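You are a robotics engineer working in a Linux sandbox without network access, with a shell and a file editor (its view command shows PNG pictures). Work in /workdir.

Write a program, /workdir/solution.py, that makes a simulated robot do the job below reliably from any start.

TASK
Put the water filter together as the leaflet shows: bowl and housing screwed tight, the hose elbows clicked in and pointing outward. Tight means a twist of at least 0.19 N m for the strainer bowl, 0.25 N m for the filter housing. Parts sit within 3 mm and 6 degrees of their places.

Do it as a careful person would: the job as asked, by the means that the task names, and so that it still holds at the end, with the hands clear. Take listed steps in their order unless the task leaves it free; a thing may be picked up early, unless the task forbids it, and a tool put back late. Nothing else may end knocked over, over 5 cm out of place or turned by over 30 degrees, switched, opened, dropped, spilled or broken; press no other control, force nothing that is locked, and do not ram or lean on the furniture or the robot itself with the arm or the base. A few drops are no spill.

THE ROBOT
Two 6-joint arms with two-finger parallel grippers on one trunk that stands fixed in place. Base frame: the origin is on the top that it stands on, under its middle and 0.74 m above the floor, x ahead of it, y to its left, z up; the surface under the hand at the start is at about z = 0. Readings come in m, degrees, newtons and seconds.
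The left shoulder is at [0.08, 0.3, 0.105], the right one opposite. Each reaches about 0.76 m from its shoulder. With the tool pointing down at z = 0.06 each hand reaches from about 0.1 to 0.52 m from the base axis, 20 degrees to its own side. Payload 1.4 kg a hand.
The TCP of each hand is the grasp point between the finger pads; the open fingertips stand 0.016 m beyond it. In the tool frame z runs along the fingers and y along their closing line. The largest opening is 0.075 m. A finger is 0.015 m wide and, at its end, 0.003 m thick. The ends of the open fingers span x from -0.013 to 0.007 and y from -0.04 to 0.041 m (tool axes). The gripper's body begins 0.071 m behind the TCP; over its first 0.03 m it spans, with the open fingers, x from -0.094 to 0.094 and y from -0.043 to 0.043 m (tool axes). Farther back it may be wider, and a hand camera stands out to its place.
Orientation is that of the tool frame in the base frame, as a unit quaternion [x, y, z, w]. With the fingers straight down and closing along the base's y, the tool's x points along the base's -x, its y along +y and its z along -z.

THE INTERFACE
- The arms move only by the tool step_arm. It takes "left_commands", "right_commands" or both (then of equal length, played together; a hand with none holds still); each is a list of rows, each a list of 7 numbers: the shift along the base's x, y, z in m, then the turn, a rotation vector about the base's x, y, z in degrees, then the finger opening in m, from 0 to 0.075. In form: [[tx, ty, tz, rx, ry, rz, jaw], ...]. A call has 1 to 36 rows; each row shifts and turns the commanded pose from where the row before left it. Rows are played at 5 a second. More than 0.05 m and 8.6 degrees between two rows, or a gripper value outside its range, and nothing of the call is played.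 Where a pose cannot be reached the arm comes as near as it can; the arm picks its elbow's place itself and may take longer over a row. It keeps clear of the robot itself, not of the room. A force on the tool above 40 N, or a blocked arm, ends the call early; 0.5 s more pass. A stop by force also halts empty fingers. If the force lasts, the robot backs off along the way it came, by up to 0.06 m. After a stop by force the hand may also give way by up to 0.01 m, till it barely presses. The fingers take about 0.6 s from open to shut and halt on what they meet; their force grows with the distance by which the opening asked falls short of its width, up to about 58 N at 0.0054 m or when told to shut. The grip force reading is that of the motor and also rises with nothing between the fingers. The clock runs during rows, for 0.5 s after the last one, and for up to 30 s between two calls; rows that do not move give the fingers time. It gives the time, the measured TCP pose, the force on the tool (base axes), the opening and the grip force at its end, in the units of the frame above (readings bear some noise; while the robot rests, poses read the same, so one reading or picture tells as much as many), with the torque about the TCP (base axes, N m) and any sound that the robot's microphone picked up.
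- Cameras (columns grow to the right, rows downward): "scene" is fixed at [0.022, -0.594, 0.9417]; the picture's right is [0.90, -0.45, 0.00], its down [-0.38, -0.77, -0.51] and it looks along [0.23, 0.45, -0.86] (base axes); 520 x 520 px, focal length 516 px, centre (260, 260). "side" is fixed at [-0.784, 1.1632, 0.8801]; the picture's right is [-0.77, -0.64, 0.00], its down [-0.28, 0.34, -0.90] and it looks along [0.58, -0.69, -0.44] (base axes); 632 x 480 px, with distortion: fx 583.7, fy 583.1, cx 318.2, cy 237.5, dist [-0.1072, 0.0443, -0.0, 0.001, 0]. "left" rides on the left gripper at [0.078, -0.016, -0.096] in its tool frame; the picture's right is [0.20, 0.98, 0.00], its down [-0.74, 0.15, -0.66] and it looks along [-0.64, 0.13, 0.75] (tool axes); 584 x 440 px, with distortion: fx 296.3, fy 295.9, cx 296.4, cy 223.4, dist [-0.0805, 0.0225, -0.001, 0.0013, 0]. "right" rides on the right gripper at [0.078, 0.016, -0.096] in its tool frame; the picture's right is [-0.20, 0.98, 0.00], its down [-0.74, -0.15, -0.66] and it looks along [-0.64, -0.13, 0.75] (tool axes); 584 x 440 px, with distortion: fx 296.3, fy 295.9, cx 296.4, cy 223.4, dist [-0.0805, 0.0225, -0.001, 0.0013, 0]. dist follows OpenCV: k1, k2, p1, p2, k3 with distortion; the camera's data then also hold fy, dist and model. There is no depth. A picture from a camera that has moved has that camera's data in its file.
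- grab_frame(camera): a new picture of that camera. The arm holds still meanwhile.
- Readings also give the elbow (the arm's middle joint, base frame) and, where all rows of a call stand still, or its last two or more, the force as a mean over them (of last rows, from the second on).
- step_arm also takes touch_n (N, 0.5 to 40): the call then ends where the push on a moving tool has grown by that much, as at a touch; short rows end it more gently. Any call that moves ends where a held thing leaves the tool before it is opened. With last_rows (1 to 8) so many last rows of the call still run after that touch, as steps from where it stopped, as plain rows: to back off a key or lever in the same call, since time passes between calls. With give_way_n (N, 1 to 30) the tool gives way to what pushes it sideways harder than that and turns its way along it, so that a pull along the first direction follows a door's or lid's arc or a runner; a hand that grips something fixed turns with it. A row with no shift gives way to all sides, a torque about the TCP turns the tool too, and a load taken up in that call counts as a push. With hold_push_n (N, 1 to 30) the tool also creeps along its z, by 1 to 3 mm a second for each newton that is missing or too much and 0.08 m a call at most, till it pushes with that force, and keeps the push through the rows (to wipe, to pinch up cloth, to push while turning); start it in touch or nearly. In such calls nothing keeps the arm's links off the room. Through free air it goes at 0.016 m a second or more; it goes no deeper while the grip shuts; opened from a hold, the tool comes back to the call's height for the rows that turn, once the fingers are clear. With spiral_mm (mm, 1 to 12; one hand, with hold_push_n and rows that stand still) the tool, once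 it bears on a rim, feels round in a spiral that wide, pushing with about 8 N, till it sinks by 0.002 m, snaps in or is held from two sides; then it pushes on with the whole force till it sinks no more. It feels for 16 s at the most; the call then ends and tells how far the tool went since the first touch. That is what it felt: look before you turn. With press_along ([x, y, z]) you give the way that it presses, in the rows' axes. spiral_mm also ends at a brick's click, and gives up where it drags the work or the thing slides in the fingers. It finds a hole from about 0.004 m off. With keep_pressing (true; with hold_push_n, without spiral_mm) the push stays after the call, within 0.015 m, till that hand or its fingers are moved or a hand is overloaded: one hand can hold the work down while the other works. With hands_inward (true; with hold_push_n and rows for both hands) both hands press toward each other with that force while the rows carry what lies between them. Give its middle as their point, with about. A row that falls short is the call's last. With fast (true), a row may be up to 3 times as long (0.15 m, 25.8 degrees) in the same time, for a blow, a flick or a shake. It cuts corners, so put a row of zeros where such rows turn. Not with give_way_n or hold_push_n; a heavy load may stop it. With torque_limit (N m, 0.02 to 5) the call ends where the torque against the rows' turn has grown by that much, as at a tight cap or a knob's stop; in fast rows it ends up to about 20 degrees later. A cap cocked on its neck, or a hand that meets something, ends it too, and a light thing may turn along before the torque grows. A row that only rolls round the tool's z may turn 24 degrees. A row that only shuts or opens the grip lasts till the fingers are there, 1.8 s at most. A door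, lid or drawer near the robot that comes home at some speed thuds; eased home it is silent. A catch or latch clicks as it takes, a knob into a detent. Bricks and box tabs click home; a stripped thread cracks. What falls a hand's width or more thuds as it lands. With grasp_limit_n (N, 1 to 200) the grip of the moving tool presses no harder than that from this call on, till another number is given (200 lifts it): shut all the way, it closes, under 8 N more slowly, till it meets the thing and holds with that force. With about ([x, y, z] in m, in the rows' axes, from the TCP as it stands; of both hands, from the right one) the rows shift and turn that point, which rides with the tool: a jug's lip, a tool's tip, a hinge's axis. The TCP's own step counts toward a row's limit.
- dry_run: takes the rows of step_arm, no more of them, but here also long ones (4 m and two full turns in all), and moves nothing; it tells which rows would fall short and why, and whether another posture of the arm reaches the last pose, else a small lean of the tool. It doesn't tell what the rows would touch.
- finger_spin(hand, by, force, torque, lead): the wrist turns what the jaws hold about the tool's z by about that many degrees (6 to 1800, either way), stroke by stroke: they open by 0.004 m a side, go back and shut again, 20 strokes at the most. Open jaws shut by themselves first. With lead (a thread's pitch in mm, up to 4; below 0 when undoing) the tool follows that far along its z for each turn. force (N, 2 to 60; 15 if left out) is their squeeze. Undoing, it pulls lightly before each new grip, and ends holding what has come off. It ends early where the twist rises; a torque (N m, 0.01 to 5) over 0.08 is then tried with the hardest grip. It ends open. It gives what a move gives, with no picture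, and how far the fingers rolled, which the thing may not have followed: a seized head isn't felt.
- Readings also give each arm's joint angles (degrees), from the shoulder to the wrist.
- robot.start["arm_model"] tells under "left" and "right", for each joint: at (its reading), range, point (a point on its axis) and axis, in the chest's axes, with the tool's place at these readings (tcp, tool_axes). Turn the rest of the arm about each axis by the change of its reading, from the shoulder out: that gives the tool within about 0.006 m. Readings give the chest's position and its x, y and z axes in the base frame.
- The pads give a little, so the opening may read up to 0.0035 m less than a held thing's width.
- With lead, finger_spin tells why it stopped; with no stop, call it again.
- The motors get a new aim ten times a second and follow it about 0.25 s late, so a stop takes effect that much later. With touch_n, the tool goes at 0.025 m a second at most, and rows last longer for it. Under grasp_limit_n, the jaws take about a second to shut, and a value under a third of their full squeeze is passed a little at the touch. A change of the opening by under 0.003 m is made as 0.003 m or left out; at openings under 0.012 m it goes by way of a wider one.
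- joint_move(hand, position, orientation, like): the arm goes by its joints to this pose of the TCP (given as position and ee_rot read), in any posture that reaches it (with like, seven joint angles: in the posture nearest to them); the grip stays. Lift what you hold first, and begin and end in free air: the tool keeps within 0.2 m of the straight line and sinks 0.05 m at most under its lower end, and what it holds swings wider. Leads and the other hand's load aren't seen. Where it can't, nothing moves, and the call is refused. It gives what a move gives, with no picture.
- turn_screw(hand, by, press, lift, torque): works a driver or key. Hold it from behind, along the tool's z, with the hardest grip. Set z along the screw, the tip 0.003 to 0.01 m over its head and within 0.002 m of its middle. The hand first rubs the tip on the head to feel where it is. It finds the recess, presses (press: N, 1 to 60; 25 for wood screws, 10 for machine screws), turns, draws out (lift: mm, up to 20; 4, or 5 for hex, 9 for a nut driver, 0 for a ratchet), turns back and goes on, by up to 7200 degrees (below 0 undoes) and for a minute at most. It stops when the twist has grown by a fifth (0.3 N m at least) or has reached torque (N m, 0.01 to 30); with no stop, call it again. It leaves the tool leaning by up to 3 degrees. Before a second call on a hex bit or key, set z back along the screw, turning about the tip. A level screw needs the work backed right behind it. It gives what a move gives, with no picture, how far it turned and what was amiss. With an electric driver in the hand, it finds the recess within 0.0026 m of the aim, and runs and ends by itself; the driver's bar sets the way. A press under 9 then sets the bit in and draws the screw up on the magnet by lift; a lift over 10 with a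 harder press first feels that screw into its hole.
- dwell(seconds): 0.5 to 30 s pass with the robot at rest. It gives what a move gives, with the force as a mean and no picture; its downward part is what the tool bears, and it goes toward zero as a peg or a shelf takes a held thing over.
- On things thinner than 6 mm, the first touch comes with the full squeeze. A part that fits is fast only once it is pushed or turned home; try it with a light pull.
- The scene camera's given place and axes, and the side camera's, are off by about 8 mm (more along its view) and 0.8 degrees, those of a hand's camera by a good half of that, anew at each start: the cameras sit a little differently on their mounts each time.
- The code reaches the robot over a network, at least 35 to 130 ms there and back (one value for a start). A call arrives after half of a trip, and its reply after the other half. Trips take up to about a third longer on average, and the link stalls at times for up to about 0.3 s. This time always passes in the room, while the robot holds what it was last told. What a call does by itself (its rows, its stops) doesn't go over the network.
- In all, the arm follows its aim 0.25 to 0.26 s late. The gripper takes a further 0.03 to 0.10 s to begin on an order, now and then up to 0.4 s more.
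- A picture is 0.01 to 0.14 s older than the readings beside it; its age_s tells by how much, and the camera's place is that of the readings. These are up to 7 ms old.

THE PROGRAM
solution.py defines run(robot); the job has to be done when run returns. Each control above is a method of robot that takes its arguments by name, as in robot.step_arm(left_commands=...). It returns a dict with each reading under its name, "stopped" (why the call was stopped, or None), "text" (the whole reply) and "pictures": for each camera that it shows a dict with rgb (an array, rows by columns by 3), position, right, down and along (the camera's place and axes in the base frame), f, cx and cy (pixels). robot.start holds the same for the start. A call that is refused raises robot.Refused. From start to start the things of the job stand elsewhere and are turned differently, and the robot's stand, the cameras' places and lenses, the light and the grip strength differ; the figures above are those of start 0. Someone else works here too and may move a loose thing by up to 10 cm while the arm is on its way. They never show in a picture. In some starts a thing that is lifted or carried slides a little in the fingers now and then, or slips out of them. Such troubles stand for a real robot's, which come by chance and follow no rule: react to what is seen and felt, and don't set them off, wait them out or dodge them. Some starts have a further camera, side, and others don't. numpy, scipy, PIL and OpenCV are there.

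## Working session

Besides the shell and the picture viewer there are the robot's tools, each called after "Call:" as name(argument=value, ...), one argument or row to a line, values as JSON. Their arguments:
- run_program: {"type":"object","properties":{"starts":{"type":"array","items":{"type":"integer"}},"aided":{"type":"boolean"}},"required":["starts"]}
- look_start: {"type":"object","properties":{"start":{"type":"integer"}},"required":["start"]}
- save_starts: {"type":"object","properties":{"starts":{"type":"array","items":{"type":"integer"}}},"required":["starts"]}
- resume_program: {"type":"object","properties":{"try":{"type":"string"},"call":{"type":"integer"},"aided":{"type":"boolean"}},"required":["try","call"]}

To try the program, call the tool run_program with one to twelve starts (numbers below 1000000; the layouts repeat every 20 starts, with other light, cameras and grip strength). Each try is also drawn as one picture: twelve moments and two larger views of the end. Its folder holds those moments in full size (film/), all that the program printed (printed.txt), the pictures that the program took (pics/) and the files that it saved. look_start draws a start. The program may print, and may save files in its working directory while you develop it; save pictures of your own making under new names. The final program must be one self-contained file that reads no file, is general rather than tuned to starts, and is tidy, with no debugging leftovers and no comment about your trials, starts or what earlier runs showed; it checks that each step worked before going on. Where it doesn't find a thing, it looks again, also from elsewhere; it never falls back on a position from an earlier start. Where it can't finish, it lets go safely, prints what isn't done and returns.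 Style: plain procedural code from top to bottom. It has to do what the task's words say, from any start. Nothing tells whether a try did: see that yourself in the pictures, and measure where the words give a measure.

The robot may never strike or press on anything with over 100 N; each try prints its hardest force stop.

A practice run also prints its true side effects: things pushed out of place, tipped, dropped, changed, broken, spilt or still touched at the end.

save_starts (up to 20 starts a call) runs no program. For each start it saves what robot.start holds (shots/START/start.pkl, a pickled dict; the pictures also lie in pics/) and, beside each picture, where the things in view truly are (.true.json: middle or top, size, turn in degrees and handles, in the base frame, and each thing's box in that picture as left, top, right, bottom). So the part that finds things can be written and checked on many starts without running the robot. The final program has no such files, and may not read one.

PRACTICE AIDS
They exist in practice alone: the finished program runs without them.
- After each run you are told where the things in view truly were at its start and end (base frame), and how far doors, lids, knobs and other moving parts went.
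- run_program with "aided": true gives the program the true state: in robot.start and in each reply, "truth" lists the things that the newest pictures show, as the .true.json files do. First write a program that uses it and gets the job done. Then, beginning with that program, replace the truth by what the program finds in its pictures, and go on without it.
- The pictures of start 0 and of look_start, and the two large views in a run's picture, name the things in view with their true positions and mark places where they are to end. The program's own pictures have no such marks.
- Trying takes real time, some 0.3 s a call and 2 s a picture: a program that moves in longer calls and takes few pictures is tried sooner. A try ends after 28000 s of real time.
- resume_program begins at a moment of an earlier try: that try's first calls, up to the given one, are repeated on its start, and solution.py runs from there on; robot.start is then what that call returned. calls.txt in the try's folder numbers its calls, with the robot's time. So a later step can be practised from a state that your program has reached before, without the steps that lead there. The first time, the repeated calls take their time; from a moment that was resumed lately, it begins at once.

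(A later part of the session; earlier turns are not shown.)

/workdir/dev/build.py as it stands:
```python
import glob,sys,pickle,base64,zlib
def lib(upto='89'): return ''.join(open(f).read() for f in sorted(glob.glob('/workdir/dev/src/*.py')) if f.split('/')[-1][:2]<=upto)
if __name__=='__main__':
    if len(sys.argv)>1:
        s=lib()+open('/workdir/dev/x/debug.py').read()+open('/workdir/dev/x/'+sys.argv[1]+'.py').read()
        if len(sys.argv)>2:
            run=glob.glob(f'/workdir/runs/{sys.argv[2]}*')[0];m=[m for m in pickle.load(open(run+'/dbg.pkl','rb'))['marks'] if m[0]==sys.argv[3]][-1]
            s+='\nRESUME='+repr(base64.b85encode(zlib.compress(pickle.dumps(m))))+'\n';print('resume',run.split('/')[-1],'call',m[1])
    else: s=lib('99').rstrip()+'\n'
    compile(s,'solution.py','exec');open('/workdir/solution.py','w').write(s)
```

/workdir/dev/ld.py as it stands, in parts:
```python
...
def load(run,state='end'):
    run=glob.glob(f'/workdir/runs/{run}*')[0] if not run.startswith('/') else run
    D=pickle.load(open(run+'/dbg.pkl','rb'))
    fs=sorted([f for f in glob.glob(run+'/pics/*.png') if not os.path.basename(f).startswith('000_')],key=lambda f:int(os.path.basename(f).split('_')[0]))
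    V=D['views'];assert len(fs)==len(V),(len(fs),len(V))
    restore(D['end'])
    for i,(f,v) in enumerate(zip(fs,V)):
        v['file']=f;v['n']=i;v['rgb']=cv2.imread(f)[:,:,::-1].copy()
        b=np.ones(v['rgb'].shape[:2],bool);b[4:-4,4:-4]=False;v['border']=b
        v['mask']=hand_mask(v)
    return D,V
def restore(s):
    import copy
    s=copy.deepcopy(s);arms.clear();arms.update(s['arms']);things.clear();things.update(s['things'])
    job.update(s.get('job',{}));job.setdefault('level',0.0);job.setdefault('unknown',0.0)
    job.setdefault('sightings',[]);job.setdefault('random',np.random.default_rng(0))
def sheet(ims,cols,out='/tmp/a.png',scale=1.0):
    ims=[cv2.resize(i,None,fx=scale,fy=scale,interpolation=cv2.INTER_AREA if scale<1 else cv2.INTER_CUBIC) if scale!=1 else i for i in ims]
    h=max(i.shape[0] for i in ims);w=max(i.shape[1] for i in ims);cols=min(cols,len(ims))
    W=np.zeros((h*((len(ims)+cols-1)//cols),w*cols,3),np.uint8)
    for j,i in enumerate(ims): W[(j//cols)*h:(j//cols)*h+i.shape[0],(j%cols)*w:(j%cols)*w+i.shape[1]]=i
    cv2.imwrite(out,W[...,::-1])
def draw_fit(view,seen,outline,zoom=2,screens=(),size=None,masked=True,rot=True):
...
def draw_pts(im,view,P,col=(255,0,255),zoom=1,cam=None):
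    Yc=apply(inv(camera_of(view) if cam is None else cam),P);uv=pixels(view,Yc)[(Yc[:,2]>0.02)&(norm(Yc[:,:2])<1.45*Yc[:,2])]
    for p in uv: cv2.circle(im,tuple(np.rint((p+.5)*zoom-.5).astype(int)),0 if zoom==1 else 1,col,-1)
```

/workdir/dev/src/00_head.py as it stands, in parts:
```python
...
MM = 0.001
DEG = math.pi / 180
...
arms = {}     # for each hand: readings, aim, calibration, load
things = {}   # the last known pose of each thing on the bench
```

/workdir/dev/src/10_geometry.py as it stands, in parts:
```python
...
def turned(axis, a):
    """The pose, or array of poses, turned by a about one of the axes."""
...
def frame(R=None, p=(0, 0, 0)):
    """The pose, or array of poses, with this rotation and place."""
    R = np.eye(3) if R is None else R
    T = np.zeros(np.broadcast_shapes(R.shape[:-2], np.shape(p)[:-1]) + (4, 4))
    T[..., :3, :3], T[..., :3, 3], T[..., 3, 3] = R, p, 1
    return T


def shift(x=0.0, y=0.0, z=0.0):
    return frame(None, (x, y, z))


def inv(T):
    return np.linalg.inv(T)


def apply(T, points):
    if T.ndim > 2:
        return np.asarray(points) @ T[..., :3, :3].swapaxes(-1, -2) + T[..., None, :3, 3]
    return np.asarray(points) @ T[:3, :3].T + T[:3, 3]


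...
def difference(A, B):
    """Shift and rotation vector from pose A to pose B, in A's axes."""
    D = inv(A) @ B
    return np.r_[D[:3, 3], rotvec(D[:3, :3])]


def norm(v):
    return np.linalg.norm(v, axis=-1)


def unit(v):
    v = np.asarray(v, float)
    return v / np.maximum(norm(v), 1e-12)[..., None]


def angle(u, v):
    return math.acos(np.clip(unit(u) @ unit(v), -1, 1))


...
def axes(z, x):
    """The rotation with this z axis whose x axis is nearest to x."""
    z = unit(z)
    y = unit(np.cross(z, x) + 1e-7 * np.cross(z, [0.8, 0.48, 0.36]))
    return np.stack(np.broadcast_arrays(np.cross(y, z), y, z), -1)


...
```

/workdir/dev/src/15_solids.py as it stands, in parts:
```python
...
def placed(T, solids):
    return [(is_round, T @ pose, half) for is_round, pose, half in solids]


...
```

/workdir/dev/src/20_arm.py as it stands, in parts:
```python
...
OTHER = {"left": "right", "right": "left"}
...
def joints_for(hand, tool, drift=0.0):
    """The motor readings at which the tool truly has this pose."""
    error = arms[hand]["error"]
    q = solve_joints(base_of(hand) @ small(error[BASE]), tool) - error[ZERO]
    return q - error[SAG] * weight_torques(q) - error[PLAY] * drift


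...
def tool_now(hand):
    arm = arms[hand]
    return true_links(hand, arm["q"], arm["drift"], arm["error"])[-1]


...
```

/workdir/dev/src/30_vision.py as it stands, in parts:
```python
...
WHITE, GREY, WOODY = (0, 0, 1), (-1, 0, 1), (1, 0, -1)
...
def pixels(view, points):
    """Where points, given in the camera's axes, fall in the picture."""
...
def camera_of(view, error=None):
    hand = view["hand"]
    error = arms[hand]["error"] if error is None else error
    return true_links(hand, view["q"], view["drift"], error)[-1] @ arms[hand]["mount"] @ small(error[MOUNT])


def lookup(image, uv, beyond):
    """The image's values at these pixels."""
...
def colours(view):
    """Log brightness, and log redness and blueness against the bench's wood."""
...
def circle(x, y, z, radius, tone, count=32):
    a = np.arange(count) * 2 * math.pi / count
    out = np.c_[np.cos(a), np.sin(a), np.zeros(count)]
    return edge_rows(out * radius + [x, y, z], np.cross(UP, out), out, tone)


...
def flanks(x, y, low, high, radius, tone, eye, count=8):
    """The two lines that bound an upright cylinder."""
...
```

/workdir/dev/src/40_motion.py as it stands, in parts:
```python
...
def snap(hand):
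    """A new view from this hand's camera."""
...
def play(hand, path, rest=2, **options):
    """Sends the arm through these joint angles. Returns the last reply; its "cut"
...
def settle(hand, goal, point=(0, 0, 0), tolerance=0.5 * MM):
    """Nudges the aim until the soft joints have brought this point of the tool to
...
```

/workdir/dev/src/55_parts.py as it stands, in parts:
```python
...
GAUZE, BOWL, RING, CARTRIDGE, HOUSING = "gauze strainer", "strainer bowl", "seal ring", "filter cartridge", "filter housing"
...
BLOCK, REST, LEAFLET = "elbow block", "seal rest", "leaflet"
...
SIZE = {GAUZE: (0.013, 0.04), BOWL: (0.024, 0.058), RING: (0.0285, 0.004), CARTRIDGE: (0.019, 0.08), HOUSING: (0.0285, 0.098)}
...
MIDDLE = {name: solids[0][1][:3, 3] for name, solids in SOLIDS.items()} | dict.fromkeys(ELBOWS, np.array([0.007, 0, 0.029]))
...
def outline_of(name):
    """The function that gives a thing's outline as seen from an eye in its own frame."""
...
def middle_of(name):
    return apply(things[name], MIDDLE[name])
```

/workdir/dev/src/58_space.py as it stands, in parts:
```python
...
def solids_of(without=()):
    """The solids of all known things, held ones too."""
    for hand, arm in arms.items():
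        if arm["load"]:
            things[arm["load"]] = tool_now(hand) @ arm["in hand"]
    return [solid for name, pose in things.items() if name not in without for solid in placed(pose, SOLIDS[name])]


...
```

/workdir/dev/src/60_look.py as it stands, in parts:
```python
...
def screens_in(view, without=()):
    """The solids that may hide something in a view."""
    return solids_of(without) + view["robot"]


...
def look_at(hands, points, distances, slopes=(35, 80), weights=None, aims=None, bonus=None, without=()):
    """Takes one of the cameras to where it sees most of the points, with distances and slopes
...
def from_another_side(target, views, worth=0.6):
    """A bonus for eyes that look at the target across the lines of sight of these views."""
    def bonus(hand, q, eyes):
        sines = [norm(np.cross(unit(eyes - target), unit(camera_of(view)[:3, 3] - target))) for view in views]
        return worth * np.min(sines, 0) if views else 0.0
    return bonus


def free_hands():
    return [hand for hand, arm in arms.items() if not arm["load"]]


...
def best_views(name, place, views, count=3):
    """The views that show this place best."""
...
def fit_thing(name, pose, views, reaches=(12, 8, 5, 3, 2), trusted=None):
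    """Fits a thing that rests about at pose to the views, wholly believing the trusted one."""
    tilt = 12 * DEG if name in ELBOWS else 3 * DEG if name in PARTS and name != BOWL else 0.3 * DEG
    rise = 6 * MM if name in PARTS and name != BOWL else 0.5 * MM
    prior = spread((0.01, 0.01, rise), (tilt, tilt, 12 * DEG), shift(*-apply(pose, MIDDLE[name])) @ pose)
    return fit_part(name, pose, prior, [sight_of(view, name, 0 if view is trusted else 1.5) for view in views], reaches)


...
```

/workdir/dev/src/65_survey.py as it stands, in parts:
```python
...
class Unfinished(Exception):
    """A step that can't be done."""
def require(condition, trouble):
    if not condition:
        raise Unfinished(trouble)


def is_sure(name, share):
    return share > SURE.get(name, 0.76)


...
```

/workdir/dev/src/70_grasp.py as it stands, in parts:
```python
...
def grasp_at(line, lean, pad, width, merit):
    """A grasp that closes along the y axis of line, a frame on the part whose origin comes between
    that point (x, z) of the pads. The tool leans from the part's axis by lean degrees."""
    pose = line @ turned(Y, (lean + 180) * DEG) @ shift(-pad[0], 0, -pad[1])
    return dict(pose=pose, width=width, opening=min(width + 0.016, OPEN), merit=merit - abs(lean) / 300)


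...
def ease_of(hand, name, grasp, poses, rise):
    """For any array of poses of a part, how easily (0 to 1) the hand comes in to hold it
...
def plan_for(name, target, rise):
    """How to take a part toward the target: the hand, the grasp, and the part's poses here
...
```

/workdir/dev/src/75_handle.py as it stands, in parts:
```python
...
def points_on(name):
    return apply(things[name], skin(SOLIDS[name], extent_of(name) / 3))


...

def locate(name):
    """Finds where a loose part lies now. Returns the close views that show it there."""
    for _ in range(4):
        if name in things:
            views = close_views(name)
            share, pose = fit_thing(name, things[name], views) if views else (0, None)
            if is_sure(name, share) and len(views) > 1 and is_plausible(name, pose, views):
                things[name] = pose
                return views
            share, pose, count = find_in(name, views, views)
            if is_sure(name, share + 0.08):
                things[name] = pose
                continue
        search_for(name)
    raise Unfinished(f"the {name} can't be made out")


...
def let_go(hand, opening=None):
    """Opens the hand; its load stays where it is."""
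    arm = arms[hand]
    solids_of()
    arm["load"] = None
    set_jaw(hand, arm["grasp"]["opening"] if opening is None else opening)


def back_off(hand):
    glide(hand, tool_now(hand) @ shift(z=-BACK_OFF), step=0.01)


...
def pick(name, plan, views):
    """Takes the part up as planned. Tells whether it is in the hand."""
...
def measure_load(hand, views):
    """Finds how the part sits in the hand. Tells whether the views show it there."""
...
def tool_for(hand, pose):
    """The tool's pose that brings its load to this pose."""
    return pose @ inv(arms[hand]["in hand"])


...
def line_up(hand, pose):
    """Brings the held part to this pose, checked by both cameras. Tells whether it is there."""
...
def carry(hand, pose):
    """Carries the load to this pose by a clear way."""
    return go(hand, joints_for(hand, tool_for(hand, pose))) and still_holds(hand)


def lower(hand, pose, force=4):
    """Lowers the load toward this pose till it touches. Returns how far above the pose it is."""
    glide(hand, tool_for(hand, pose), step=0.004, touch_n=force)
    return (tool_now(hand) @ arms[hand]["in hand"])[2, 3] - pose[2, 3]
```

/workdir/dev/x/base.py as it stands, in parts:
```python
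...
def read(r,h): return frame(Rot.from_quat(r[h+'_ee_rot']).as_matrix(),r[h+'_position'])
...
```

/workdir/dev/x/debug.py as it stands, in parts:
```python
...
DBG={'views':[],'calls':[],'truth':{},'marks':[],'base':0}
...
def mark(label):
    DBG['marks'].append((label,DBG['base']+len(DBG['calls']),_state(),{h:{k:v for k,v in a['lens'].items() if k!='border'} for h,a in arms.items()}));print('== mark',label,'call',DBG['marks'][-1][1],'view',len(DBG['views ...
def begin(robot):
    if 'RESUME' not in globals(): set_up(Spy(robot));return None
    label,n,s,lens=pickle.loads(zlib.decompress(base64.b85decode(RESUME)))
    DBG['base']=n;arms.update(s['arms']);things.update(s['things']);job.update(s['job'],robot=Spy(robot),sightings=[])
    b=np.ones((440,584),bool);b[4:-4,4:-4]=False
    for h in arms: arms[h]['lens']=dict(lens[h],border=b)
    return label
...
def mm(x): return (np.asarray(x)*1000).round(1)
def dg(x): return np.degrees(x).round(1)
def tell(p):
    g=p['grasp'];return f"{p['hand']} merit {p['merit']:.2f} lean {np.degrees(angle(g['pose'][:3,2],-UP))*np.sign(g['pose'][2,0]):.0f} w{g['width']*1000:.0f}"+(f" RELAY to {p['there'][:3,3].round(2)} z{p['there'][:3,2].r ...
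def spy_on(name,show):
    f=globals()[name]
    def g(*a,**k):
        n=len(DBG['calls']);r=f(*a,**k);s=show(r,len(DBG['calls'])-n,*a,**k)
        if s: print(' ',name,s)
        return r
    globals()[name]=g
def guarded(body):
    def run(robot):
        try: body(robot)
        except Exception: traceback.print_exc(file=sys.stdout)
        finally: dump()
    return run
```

View /tmp/a.png

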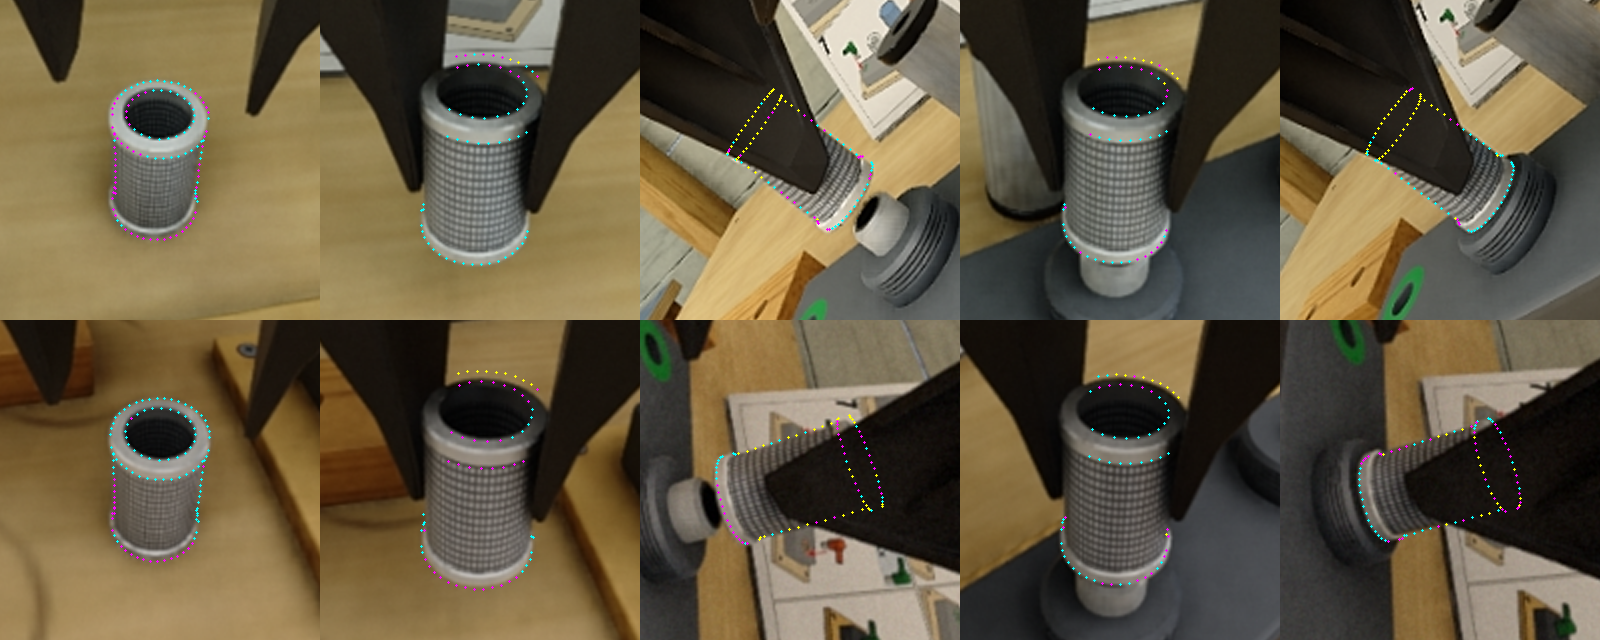

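View /tmp/b.png

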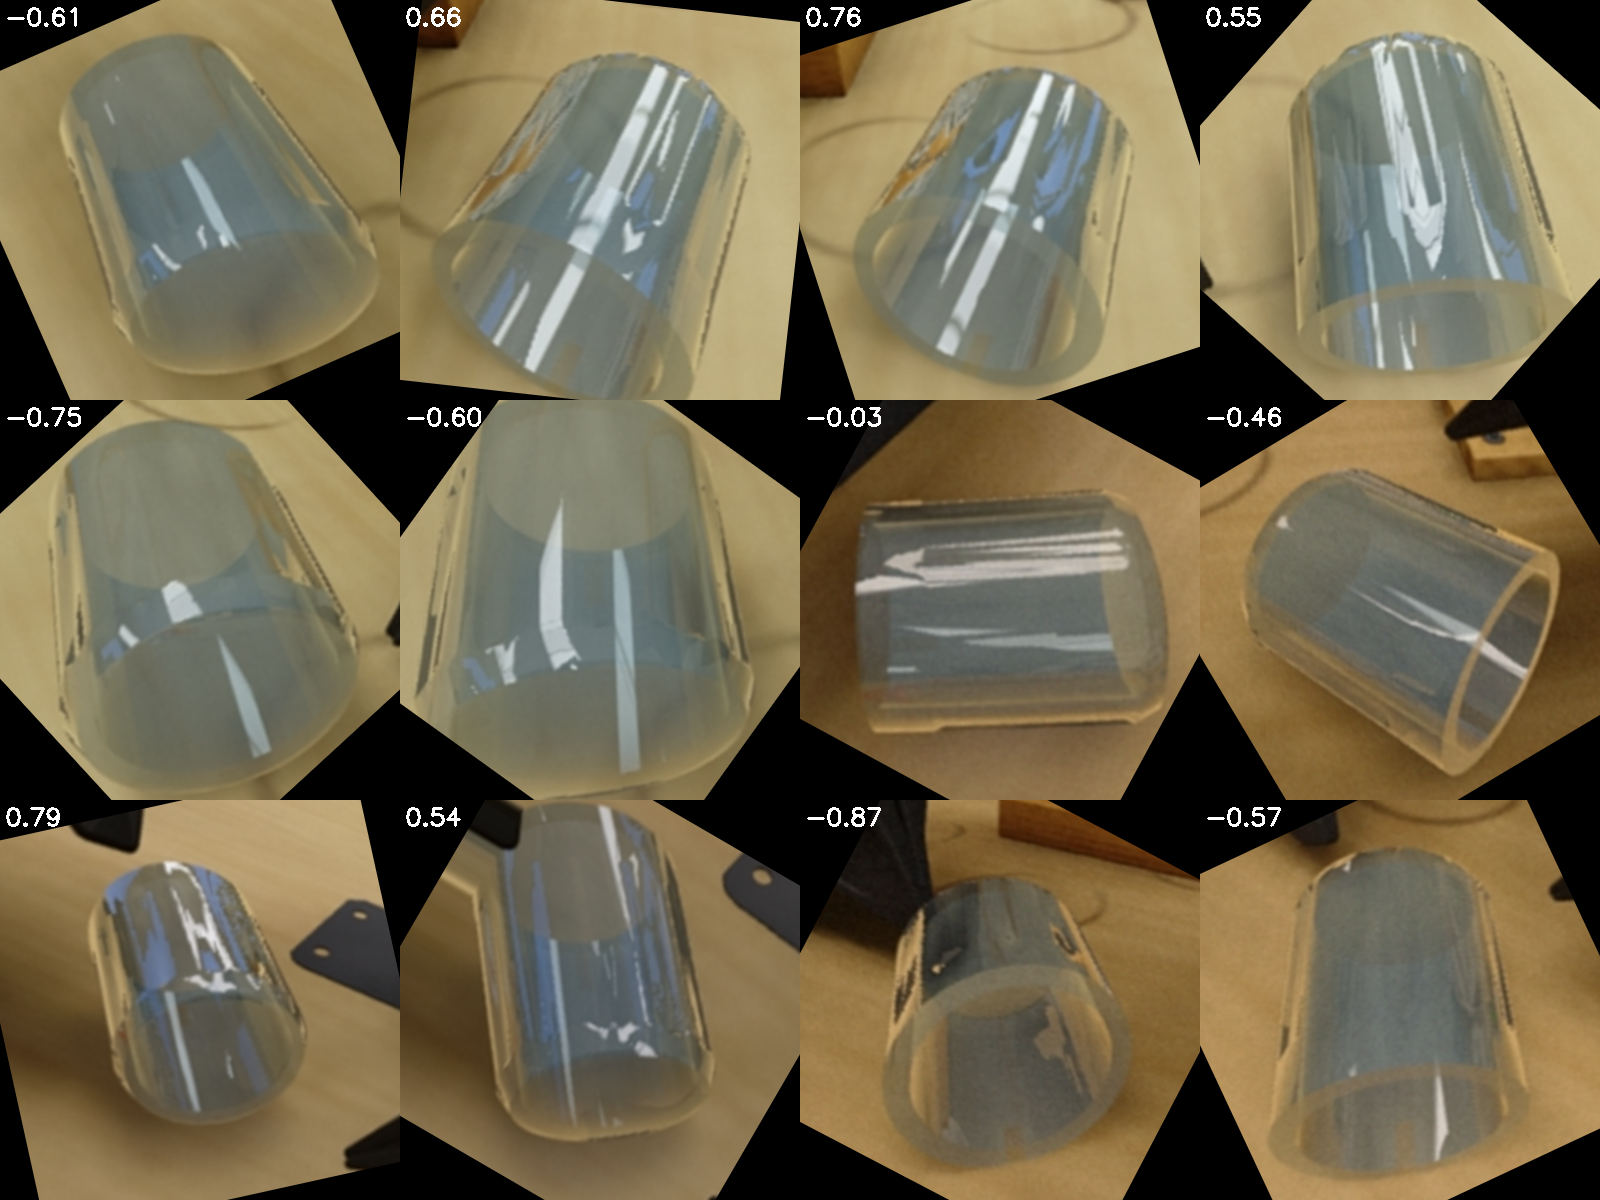

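```bash
cd /workdir/dev; cat > t19.py <<'E'
exec(open('/workdir/dev/gfit.py').read())
def feats(v,pose):
    cam=camera_of(v);eye=cam[:3,3];mid=apply(pose,MIDDLE[BOWL]);c=unit(eye-mid)@pose[:3,2]
    near=frame(axes(-np.sign(c)*pose[:3,2],eye-mid),mid)@shift(z=-0.029)   # z away from the eye, x toward the eye
    M=np.dstack(colours(v))
    def S(P):
        uv=pixels(v,apply(inv(cam)@near,P));return np.where(lookup(v['mask'],uv,True)[:,None],np.nan,lookup(M,uv,np.nan))
    a=np.radians(np.linspace(-55,55,23));arc=np.c_[np.cos(a),np.sin(a),0*a]
    prof=np.array([np.nanmedian(S(arc*r*MM),0) for r in range(10,32)])
    g=np.array([[x,y] for x in np.linspace(0,1,5) for y in np.linspace(-9,9,9)])
    fin=S(np.c_[-10+14*g[:,0],g[:,1],58+0*g[:,0]]*MM);fout=S(np.c_[-20+0*g[:,0],g[:,1],42+7*g[:,0]]*MM)
    return c,prof,np.nanmedian(fin-fout,0)
if __name__=='__main__':
  import warnings;warnings.simplefilter('ignore')
  for run in sys.argv[1:]:
    D,V=load(run);pose=things[BOWL];m=middle_of(BOWL);print(run,pose[:3,2].round(2))
    for v in best_views(BOWL,m,V,9):
        d=norm(camera_of(v)[:3,3]-m);c,prof,far=feats(v,pose)
        if d<0.3 and abs(c)>0.3: print(f"{v['n']:3} d{d:.2f} c{c:5.2f} far {far.round(2)} blue",' '.join(f'{x*100:3.0f}' for x in prof[::2,2]),' light',' '.join(f'{x*100:3.0f}' for x in prof[::2,0]))
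E
python3 t19.py 010_start1 010_start0 009_start3
```

```text
010_start1 [0.26 0.97 0.  ]
 51 d0.12 c-0.60 far [ 0.11  0.1  -0.15] blue  23  23  24  25  25  25  23  24  32  25  18  light -22 -23 -23 -21 -22 -21 -21 -20 -12  -9  -6
 50 d0.12 c-0.75 far [ 0.1   0.04 -0.08] blue  26  26  26  26  24  22  21  29  26  10   5  light -27 -27 -27 -27 -26 -24 -24 -18 -16 -16   3
 49 d0.13 c 0.55 far [ 0.    0.03 -0.07] blue  27  27  27  22  17  17  25  32  31  26  13  light -21 -21 -20 -19 -19 -19 -21 -18 -21 -17 -14
 47 d0.14 c 0.66 far [ 0.03  0.05 -0.08] blue  33  32  31  31  29  28  35  34  32  23  12  light -21 -22 -23 -23 -23 -22 -20 -17 -16 -13 -10
 46 d0.14 c-0.61 far [ 0.01  0.1  -0.12] blue  16  17  18  18  18  17  16  17  25  16  10  light -44 -43 -43 -43 -43 -42 -41 -39 -34 -31 -32
 48 d0.15 c 0.76 far [-0.02 -0.03  0.04] blue  33  31  31  31  30  30  27  27  25  14   9  light -22 -23 -21 -19 -18 -16 -15 -15  -8  -8  -1
010_start0 [ 0.73  0.68 -0.01]
 50 d0.14 c-0.57 far [ 0.    0.05 -0.08] blue  33  33  33  33  31  25  23  31  35  30  19  light -16 -17 -18 -19 -18 -14 -13 -12 -12 -11  -9
 46 d0.15 c-0.46 far [ 0.04  0.05 -0.1 ] blue  47  46  45  42  34  24  27  34  46  45  37  light -13 -14 -17 -18  -6  14  17   6  -2  -3  -3
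 48 d0.15 c 0.54 far [ 0.1   0.12 -0.15] blue  17  18  20  21  20  21  20  17  20  28  21  light -26 -27 -27 -28 -29 -30 -31 -31 -27 -21 -16
 49 d0.16 c-0.87 far [ 0.21 -0.   -0.03] blue  38  37  29  22  20  27  28  27  25  14  19  light -23 -23 -19 -10  -5   4   4  -1 -10 -10  -3
 47 d0.18 c 0.79 far [ 0.23 -0.02  0.09] blue  30  30  29  27  24  23  19  27  29  23  10  light -23 -20 -22 -23 -23 -17 -17 -11  -4  -2   2
 32 d0.20 c 0.48 far [-0.03  0.1  -0.15] blue   8  10  10  11  11  11  12   9  13  18  24  light  -8  -9 -12 -13 -13 -14 -14 -15 -14 -15 -12
 10 d0.29 c 0.30 far [ 0.14  0.11 -0.14] blue  -1  -0   0   2   3   4   6   6   9  13  15  light  -4  -9 -13 -17 -17 -19 -20 -22 -22 -26 -26
009_start3 [ 0. -0.  1.]
 11 d0.20 c 0.87 far [ 1.71  0.07 -0.07] blue  36  36  35  35  34  18  16  27  26  25  25  light -152 -154 -155 -154 -142 -117 -34  15  15  12   8
 21 d0.24 c 0.86 far [ 1.33  0.05 -0.05] blue  34  33  33  33  29  19  22  27  27  25  23  light -113 -112 -111 -112 -109 -102  -6  18  20  18  19
 65 d0.26 c 0.87 far [-0.12  0.03 -0.04] blue -17 -16  -8  -7  -4  -1   1   2   0  -1  -3  light -49 -46 -43 -39 -38 -32 -31 -29 -22 -25 -26
  4 d0.27 c 0.65 far [-0.21  0.03 -0.05] blue  -9  -6  -4   0   4   4   4   3   3   3   3  light -33 -25 -16 -10  -9  -2   2   8  10  14  15
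 55 d0.28 c 0.80 far [ 1.29 -0.02  0.02] blue  31  28  17  18  21  21  22  21  21  21  20  light -193 -188 -176 -124 -38 -20 -19 -19 -19 -20 -20
 24 d0.28 c 0.79 far [-0.12 -0.   -0.03] blue  21  19  17  17  17  18  20  20  19  19  18  light -33 -29 -27 -25 -18 -14  -1   4   6   7  10
 18 d0.29 c 0.63 far [-0.31  0.04 -0.1 ] blue -12 -10  -3   1   3   3   3   3   4   4   4  light -44 -40 -34 -34 -27 -26 -24 -17 -17 -12  -8
 29 d0.29 c 0.86 far [-0.08  0.02 -0.04] blue  -9  -5  -0   3   3   3   2   4   2   2   0  light -56 -54 -48 -43 -39 -35 -31 -27 -23 -21 -24
 72 d0.29 c 0.72 far [-0.35  0.03 -0.04] blue -12 -12 -10  -4  -4  -4  -5  -5  -5  -5  -5  light -52 -51 -43 -40 -37 -31 -30 -24 -23 -22 -24
```

```bash
cd /workdir/dev; cat > t20.py <<'E'
exec(open('/workdir/dev/gfit.py').read())
def crop_up(v,p,pts=None,half=100,z=2):
    cam=inv(camera_of(v));uv=pixels(v,apply(cam,p));im=cv2.resize(v['rgb'],None,fx=z,fy=z,interpolation=cv2.INTER_CUBIC)
    if pts is not None: draw_pts(im,v,pts,(255,0,255),z) if z==1 else [cv2.circle(im,tuple(np.rint((q+.5)*z-.5).astype(int)),0,(255,0,255),-1) for q in pixels(v,apply(cam,pts))]
    up=pixels(v,apply(cam,p+[0,0,0.01]))-uv;M=cv2.getRotationMatrix2D(tuple(map(float,uv*z)),np.degrees(np.arctan2(up[1],up[0]))+90,1);M[:,2]+=half*z-uv*z
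    return cv2.warpAffine(im,M,(2*half*z,2*half*z))
def cyl(pose,v):
    eye=apply(inv(pose),camera_of(v)[:3,3])
    return apply(pose,np.vstack([circle(0,0,z,0.024,GREY,90) for z in (0,0.058)]+[flanks(0,0,0,0.058,0.024,GREY,eye,30)])[:,:3])
if __name__=='__main__':
  ims=[]
  for run in ('010_start1','010_start0'):
    D,V=load(run)
    for v in V[-6:]: ims.append(crop_up(v,middle_of(BOWL),cyl(things[BOWL],v)))
  sheet(ims,4)
E
python3 t20.py
```

```text
(no output)
```

View /tmp/a.png

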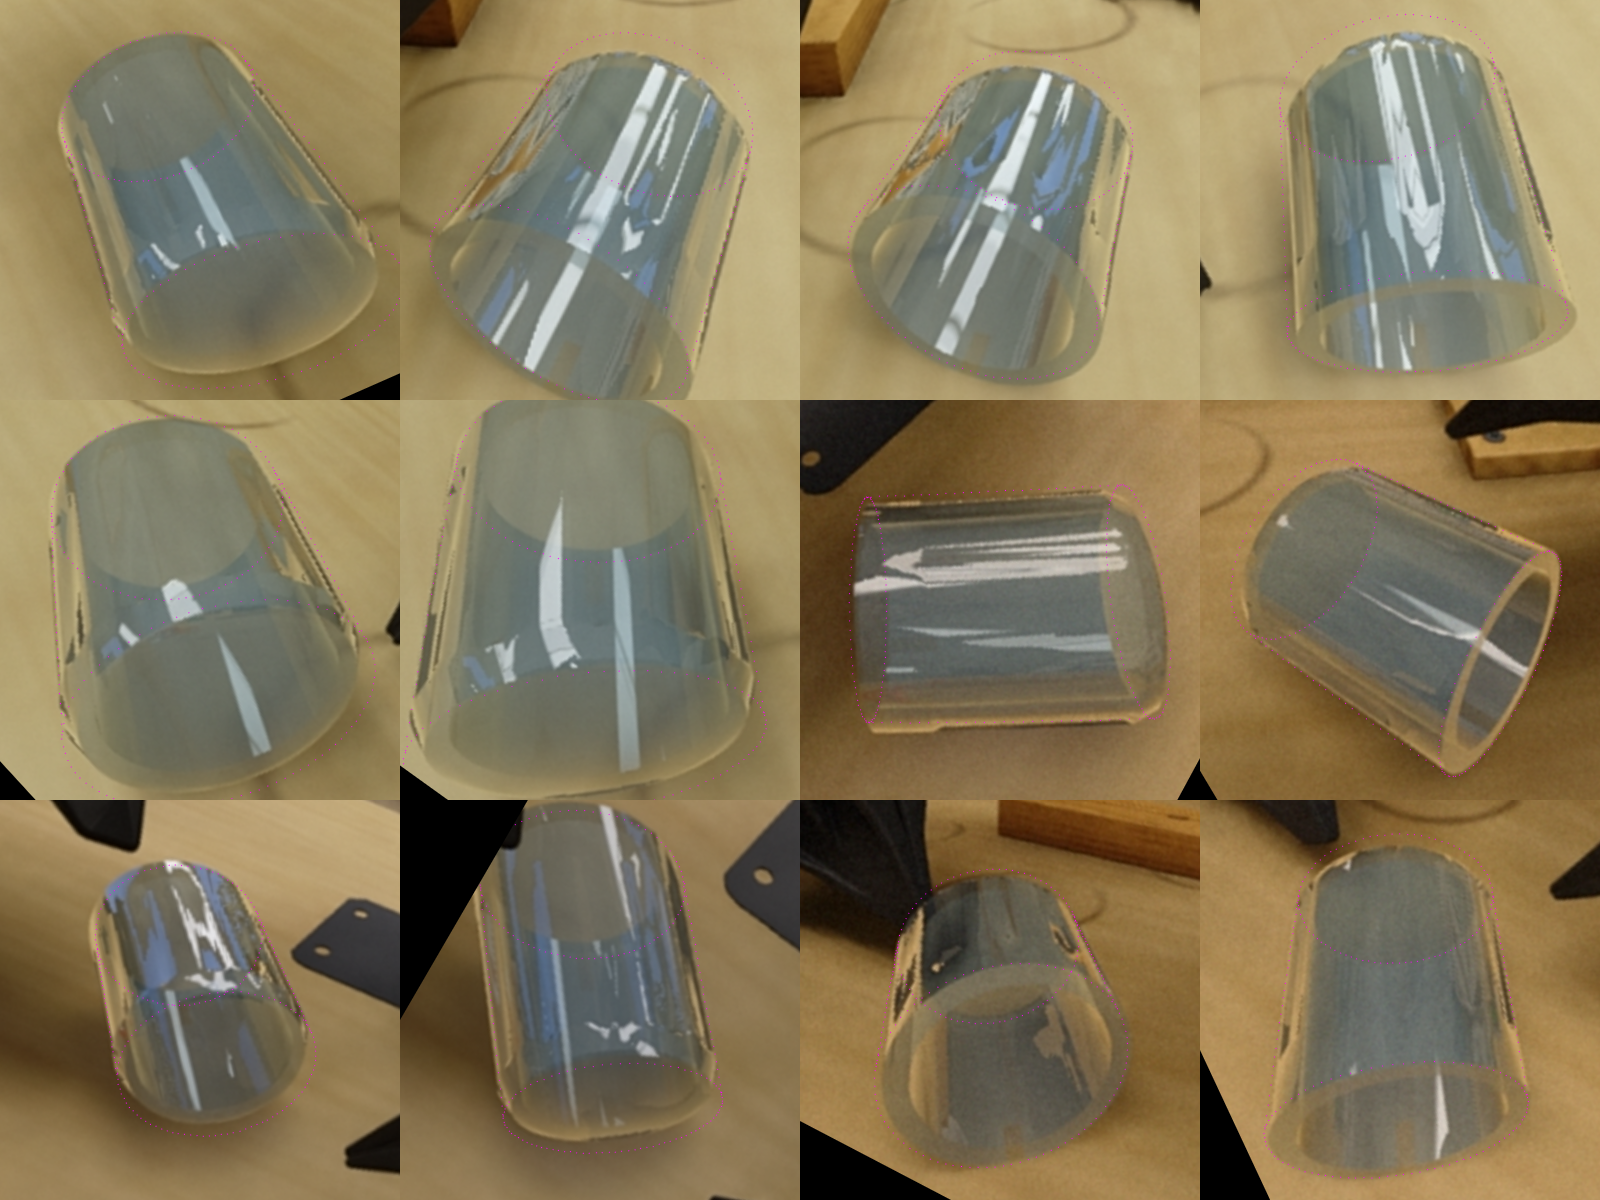

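```bash
cd /workdir/dev; python3 - <<'E'
def sub(f,a,b):
    s=open(f).read(); assert s.count(a)==1,(f,a,s.count(a)); open(f,'w').write(s.replace(a,b))
sub('src/75_handle.py','''def locate(name):''','''def reversed_pose(name, pose):
    return pose @ shift(z=SIZE[name][1]) @ turned(Y, math.pi)


def bowl_vote(view):
    """Above zero if a view along the lying bowl agrees with its pose about which end is open. From
    the open end the rim shows as a band with less blue; from the other the opening is a pale disc."""
    camera, middle = camera_of(view), middle_of(BOWL)
    along = unit(camera[:3, 3] - middle) @ things[BOWL][:3, 2]
    near = frame(axes(-np.sign(along) * things[BOWL][:3, 2], camera[:3, 3] - middle), middle) @ shift(z=-MIDDLE[BOWL][2])

    def tint(points):
        uv = pixels(view, apply(inv(camera) @ near, np.array(points) * MM))
        free = ~lookup(view["mask"], uv, True)
        return np.median([lookup(plane, uv[free], 0) for plane in colours(view)], 1) if free.mean() > 0.5 else np.full(3, np.nan)

    blue = np.array([tint([[r * math.cos(a), r * math.sin(a), 0] for a in np.linspace(-1, 1, 23)])[2] for r in range(12, 30)])
    band = np.max([min(blue[k - 6:k].max(), blue[k:k + 7].max()) - blue[k] for k in range(6, 12)])
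    patch = [(k, y) for k in np.linspace(0, 1, 5) for y in range(-9, 10, 2)]
    _, red, blue = tint([[14 * k - 10, y, 58] for k, y in patch]) - tint([[-20, y, 42 + 7 * k] for k, y in patch])
    votes = np.clip([(band - 0.065) / 0.03, (blue - red + 0.19) / 0.05], -1.5, 1.5)
    return -np.sign(along) * np.nansum(votes) * (0.35 < abs(along) < 0.68)


def find_open_end(views):
    """Turns the lying bowl's pose the right way round. Adds the views that it takes."""
    def bonus(hand, q, eyes):
        return (from_another_side(middle_of(BOWL), views, 0.3)(hand, q, eyes)
                - 2 * abs(abs(unit(eyes - middle_of(BOWL)) @ things[BOWL][:3, 2]) - 0.53))

    for attempt in range(5):
        view = look_at(free_hands(), points_on(BOWL), (0.12, 0.2), (35, 70), bonus=bonus, without=(BOWL,))
        views += [view] if view is not None else []
        things[BOWL] = fit_thing(BOWL, things[BOWL], views, (5, 3, 2))[1]
        vote = sum(bowl_vote(view) for view in views)
        if attempt and abs(vote) > 3.5:
            break
    if vote < 0:
        things[BOWL] = reversed_pose(BOWL, things[BOWL])


def locate(name):''')
s=open('src/75_handle.py').read()
s+='''def put_down(hand, pose):
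    """Sets the load down on the bench at this pose."""
    arm = arms[hand]
    if carry(hand, shift(z=0.025) @ pose):
        settle(hand, tool_for(hand, shift(z=0.025) @ pose), tolerance=MM)
        lower(hand, shift(z=-0.006) @ pose, 3)
    let_go(hand)
    back_off(hand)


def fetch(name, target, rise):
    """Gets a part into a hand that can take it to the target. Returns the hand, and the
    target as that hand can reach it."""
    known_end = False
    for _ in range(8):
        before = things.get(name)
        views = locate(name)
        known_end = known_end and angle(before[:3, 2], things[name][:3, 2]) < 30 * DEG
        if name == BOWL and abs(things[name][2, 2]) < 0.5 and not known_end:
            find_open_end(views)
        plan = plan_for(name, target, rise)
        known_end = pick(name, plan, views)
        if known_end and plan["relay"]:
            put_down(plan["hand"], plan["there"])
        elif known_end:
            return plan["hand"], plan["there"]
    raise Unfinished(f"the {name} could not be picked up")


'''
open('src/75_handle.py','w').write(s)
E
cat > src/80_screw.py <<'E'
# ---------------------------------------------------------------- screwing

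STROKE_STEP = 6 * DEG


def longest_run(good):
    """The first index and the length of the longest run of True."""
    edges = np.flatnonzero(np.diff(np.r_[0, good, 0].astype(int))).reshape(-1, 2)
    return max(((a, b - a) for a, b in edges), key=lambda run: run[1], default=(0, 0))


def plan_strokes(name):
    """The hand and grasp that can turn an upright part farthest clockwise, and the part's poses along that stroke."""
    radius, height = SIZE[name]
    poses = frame(None, things[name][:3, 3]) @ turned(Z, -np.arange(0, 4 * math.pi, STROKE_STEP))
    best = (0, None, None, None)
    for hand in arms:
        for lean in (0, 8, 16, 25, -8, -16, 35):
            grasp = grasp_at(shift(z=height - 0.016), lean, (-0.001, 0.004), 2 * radius, 1)
            ease = np.tile(ease_of(hand, name, grasp, poses[:len(poses) // 2], 0.01), 2)
            first, count = longest_run(ease > 0.45)
            merit = min(count, 24) * (1 - abs(lean) / 70) * ease[first:first + count].sum() / max(count, 1)
            if merit > best[0]:
                first += max(count - 26, 0) // 2
                best = (merit, hand, grasp, poses[first:first + min(count, 26)])
    require(best[0] > 2, f"no hand can turn the {name}")
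    return best[1:]


def turn_along(hand, grasp, poses, **options):
    """Takes the hand through the places that this grasp has at these poses of a part."""
    arm = arms[hand]
    q = joints_for(hand, poses @ grasp["pose"])
    return play(hand, list(q), **options)


E
cat > x/e8.py <<'E'
spy_on('find_in',lambda r,n,name,*a:f'{name} {r[0]:.2f}/{r[2]}' if not is_sure(name,r[0]-0.08) else '')
spy_on('settle',lambda r,n,*a,**k:f'{r*1000:.1f}mm {n} calls' if r>0.0015 else '')
spy_on('plan_for',lambda r,n,*a:tell(r))
spy_on('pick',lambda r,n,*a:str(r))
spy_on('find_open_end',lambda r,n,views:str([(v['n'],round(float(bowl_vote(v)),1)) for v in views]))
spy_on('close_on',lambda r,n,hand,*a:f"{r} gap {mm(arms[hand]['gap'])} force {DBG['calls'][-1][2][hand+'_grasp_force']}")
def held(r,n,hand,views):
    a=arms[hand];d=difference(inv(a['grasp']['pose']),a['in hand']);return f"{r} views {[v['n'] for v in views]} vs nominal {mm(d[:3])} {dg(d[3:])}"
spy_on('measure_load',held)
def body(robot):
    at=begin(robot)
    name=BOWL;seat=things['head']@shift(-0.048,0,0.044)
    hand,there=fetch(name,seat,0.062);mark('bowl held')
    hover=shift(z=0.058)@there
    print('carry',carry(hand,hover),'line',line_up(hand,hover));mark('bowl over')
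    print('lower',mm(lower(hand,shift(z=0.017)@there)));settle(hand,tool_for(hand,shift(z=0.017)@there))
    measure_load(hand,[snap(hand),snap(OTHER[hand])]);mark('bowl low')
    print('lower',mm(lower(hand,shift(z=-0.004)@there)),arms[hand]['force']);snap(OTHER[hand]);solids_of();print(mm(apply(inv(things['head']),things[name][:3,3])))
    let_go(hand);snap(OTHER[hand]);back_off(hand);snap(OTHER[hand]);mark('bowl on')
run=guarded(body)
E
python3 build.py e8 010_start0 'gauze on'
```

```text
resume 010_start0 call 122
```

Call:
resume_program(
  try="010_start0",
  call=122,
)

```text
start 0: the program ran to its end; ended at 434 s after 57 calls; force stops 0; side effects: none; picture: runs/011_start0/film.png
truly, at the start (base frame, m): gauze strainer middle [0.287, 0.211, 0.02], turned -105.0 degrees; seal ring middle [0.271, -0.29, 0.02], turned 65.0 degrees; filter cartridge middle [0.287, -0.459, 0.04], turned 159.0 degrees; strainer bowl middle [0.162, 0.207, 0.024], turned 65.0 degrees; filter housing middle [0.502, -0.279, 0.029], turned -43.0 degrees; hose elbow middle [0.26, 0.431, 0.008], turned 85.0 degrees; hose elbow middle [0.219, 0.08, 0.014], turned 53.0 degrees; elbow block middle [0.375, 0.29, 0.013], turned -90.0 degrees; seal rest middle [0.271, -0.29, 0.009], turned -115.0 degrees; filter leaflet middle [0.591, 0.039, 0.133], turned -82.0 degrees
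truly, at the end (base frame, m): gauze strainer middle [0.3, 0.047, 0.074], turned -135.0 degrees; seal ring middle [0.271, -0.29, 0.02], turned 65.0 degrees; filter cartridge middle [0.287, -0.459, 0.04], turned 159.0 degrees; strainer bowl middle [0.3, 0.048, 0.079], turned 128.0 degrees; filter housing middle [0.502, -0.279, 0.029], turned -43.0 degrees; hose elbow middle [0.26, 0.431, 0.008], turned 85.0 degrees; hose elbow middle [0.219, 0.08, 0.014], turned 53.0 degrees; seal rest middle [0.271, -0.29, 0.009], turned -115.0 degrees; elbow block middle [0.375, 0.29, 0.013], turned -90.0 degrees; filter leaflet middle [0.591, 0.039, 0.133], turned -82.0 degrees
  find_open_end [(0, -0.0), (1, 2.5), (2, 0.0), (3, 2.9)]
  plan_for left merit 0.73 lean -58 w48
  close_on True gap 46.9 force 16.4
  pick True
== mark bowl held call 146 view 5
  measure_load True views [6, 5] vs nominal [-0.5 -0.7  0.2] [ 0.   0.2 -0.1]
  measure_load True views [8, 7] vs nominal [-0.  -1.7  0.4] [-0.1 -0.4 -0.1]
  measure_load True views [10, 9] vs nominal [-0.2 -1.2  0.6] [ 0.5 -0.2 -0.1]
carry True line True
== mark bowl over call 166 view 11
lower 2.0
  measure_load False views [11, 12] vs nominal [-0.2 -1.2  0.6] [ 0.5 -0.2 -0.1]
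== mark bowl low call 173 view 13
   [ 174 stop: stopped in row 5 (left hand): the force on the tool changed by as much as was asked; the c  ]
lower 12.6 [-0.5  0.   1.1]
[-47.   -0.1  52.6]
== mark bowl on call 179 view 16
```

```bash
cd /workdir/dev; ls ../runs/011_start0/pics | head -3; tail -3 ../runs/011_start0/calls.txt; cat > t21.py <<'E'
exec(open('/workdir/dev/gfit.py').read())
def show_held(run,name,ns,cols=4,size=400,out='/tmp/a.png',zoom=2):
    D,V=load(run);ims=[]
    for n in ns:
        v=V[n];restore(v['state']);later=V[min(n+2,len(V)-1)]['state']
        h=[h for h in arms if arms[h]['load']]
        pose=tool_now(h[0])@later['arms'][h[0]]['in hand'] if h else things[name]
        im=draw_fit(v,inv(camera_of(v))@pose,outline_of(name),zoom,screens=placed(inv(camera_of(v)),screens_in(v,(name,REST))),size=(size,size)).copy()
        cv2.putText(im,str(n),(5,25),0,0.8,(255,255,255),2);ims.append(im)
    sheet(ims,cols,out)
if __name__=='__main__': show_held(sys.argv[1],eval(sys.argv[2]),eval(sys.argv[3]))
E
python3 t21.py 011_start0 BOWL "[4,5,6,9,11,12,13,15]"
```

```text
152_right.json
152_right.png
154_left.json
177 431.7 s grab_frame
178 433.7 s step_arm
179 433.7 s grab_frameTraceback (most recent call last):
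  File "/workdir/dev/t21.py", line 11, in <module>
    if __name__=='__main__': show_held(sys.argv[1],eval(sys.argv[2]),eval(sys.argv[3]))
                             ~~~~~~~~~^^^^^^^^^^^^^^^^^^^^^^^^^^^^^^^^^^^^^^^^^^^^^^^^^
  File "/workdir/dev/t21.py", line 3, in show_held
    D,V=load(run);ims=[]
        ~~~~^^^^^
  File "<string>", line 12, in load
AssertionError: (17, 16)
```

```bash
cd /workdir/dev; ls ../runs/011_start0/pics/*.png | xargs -n1 basename | tr '\n' ' '; sed -i "s/V=D\['views'\];assert/V=D['views'];fs=fs[len(fs)-len(V):];assert/" ld.py; python3 t21.py 011_start0 BOWL "[4,5,6,9,11,12,13,15]" && echo ok
```

```text
152_right.png 154_left.png 157_left.png 159_right.png 161_right.png 166_left.png 183_right.png 184_left.png 190_right.png 191_left.png 199_right.png 200_left.png 206_left.png 207_right.png 209_right.png 211_right.png 213_right.png ok
```

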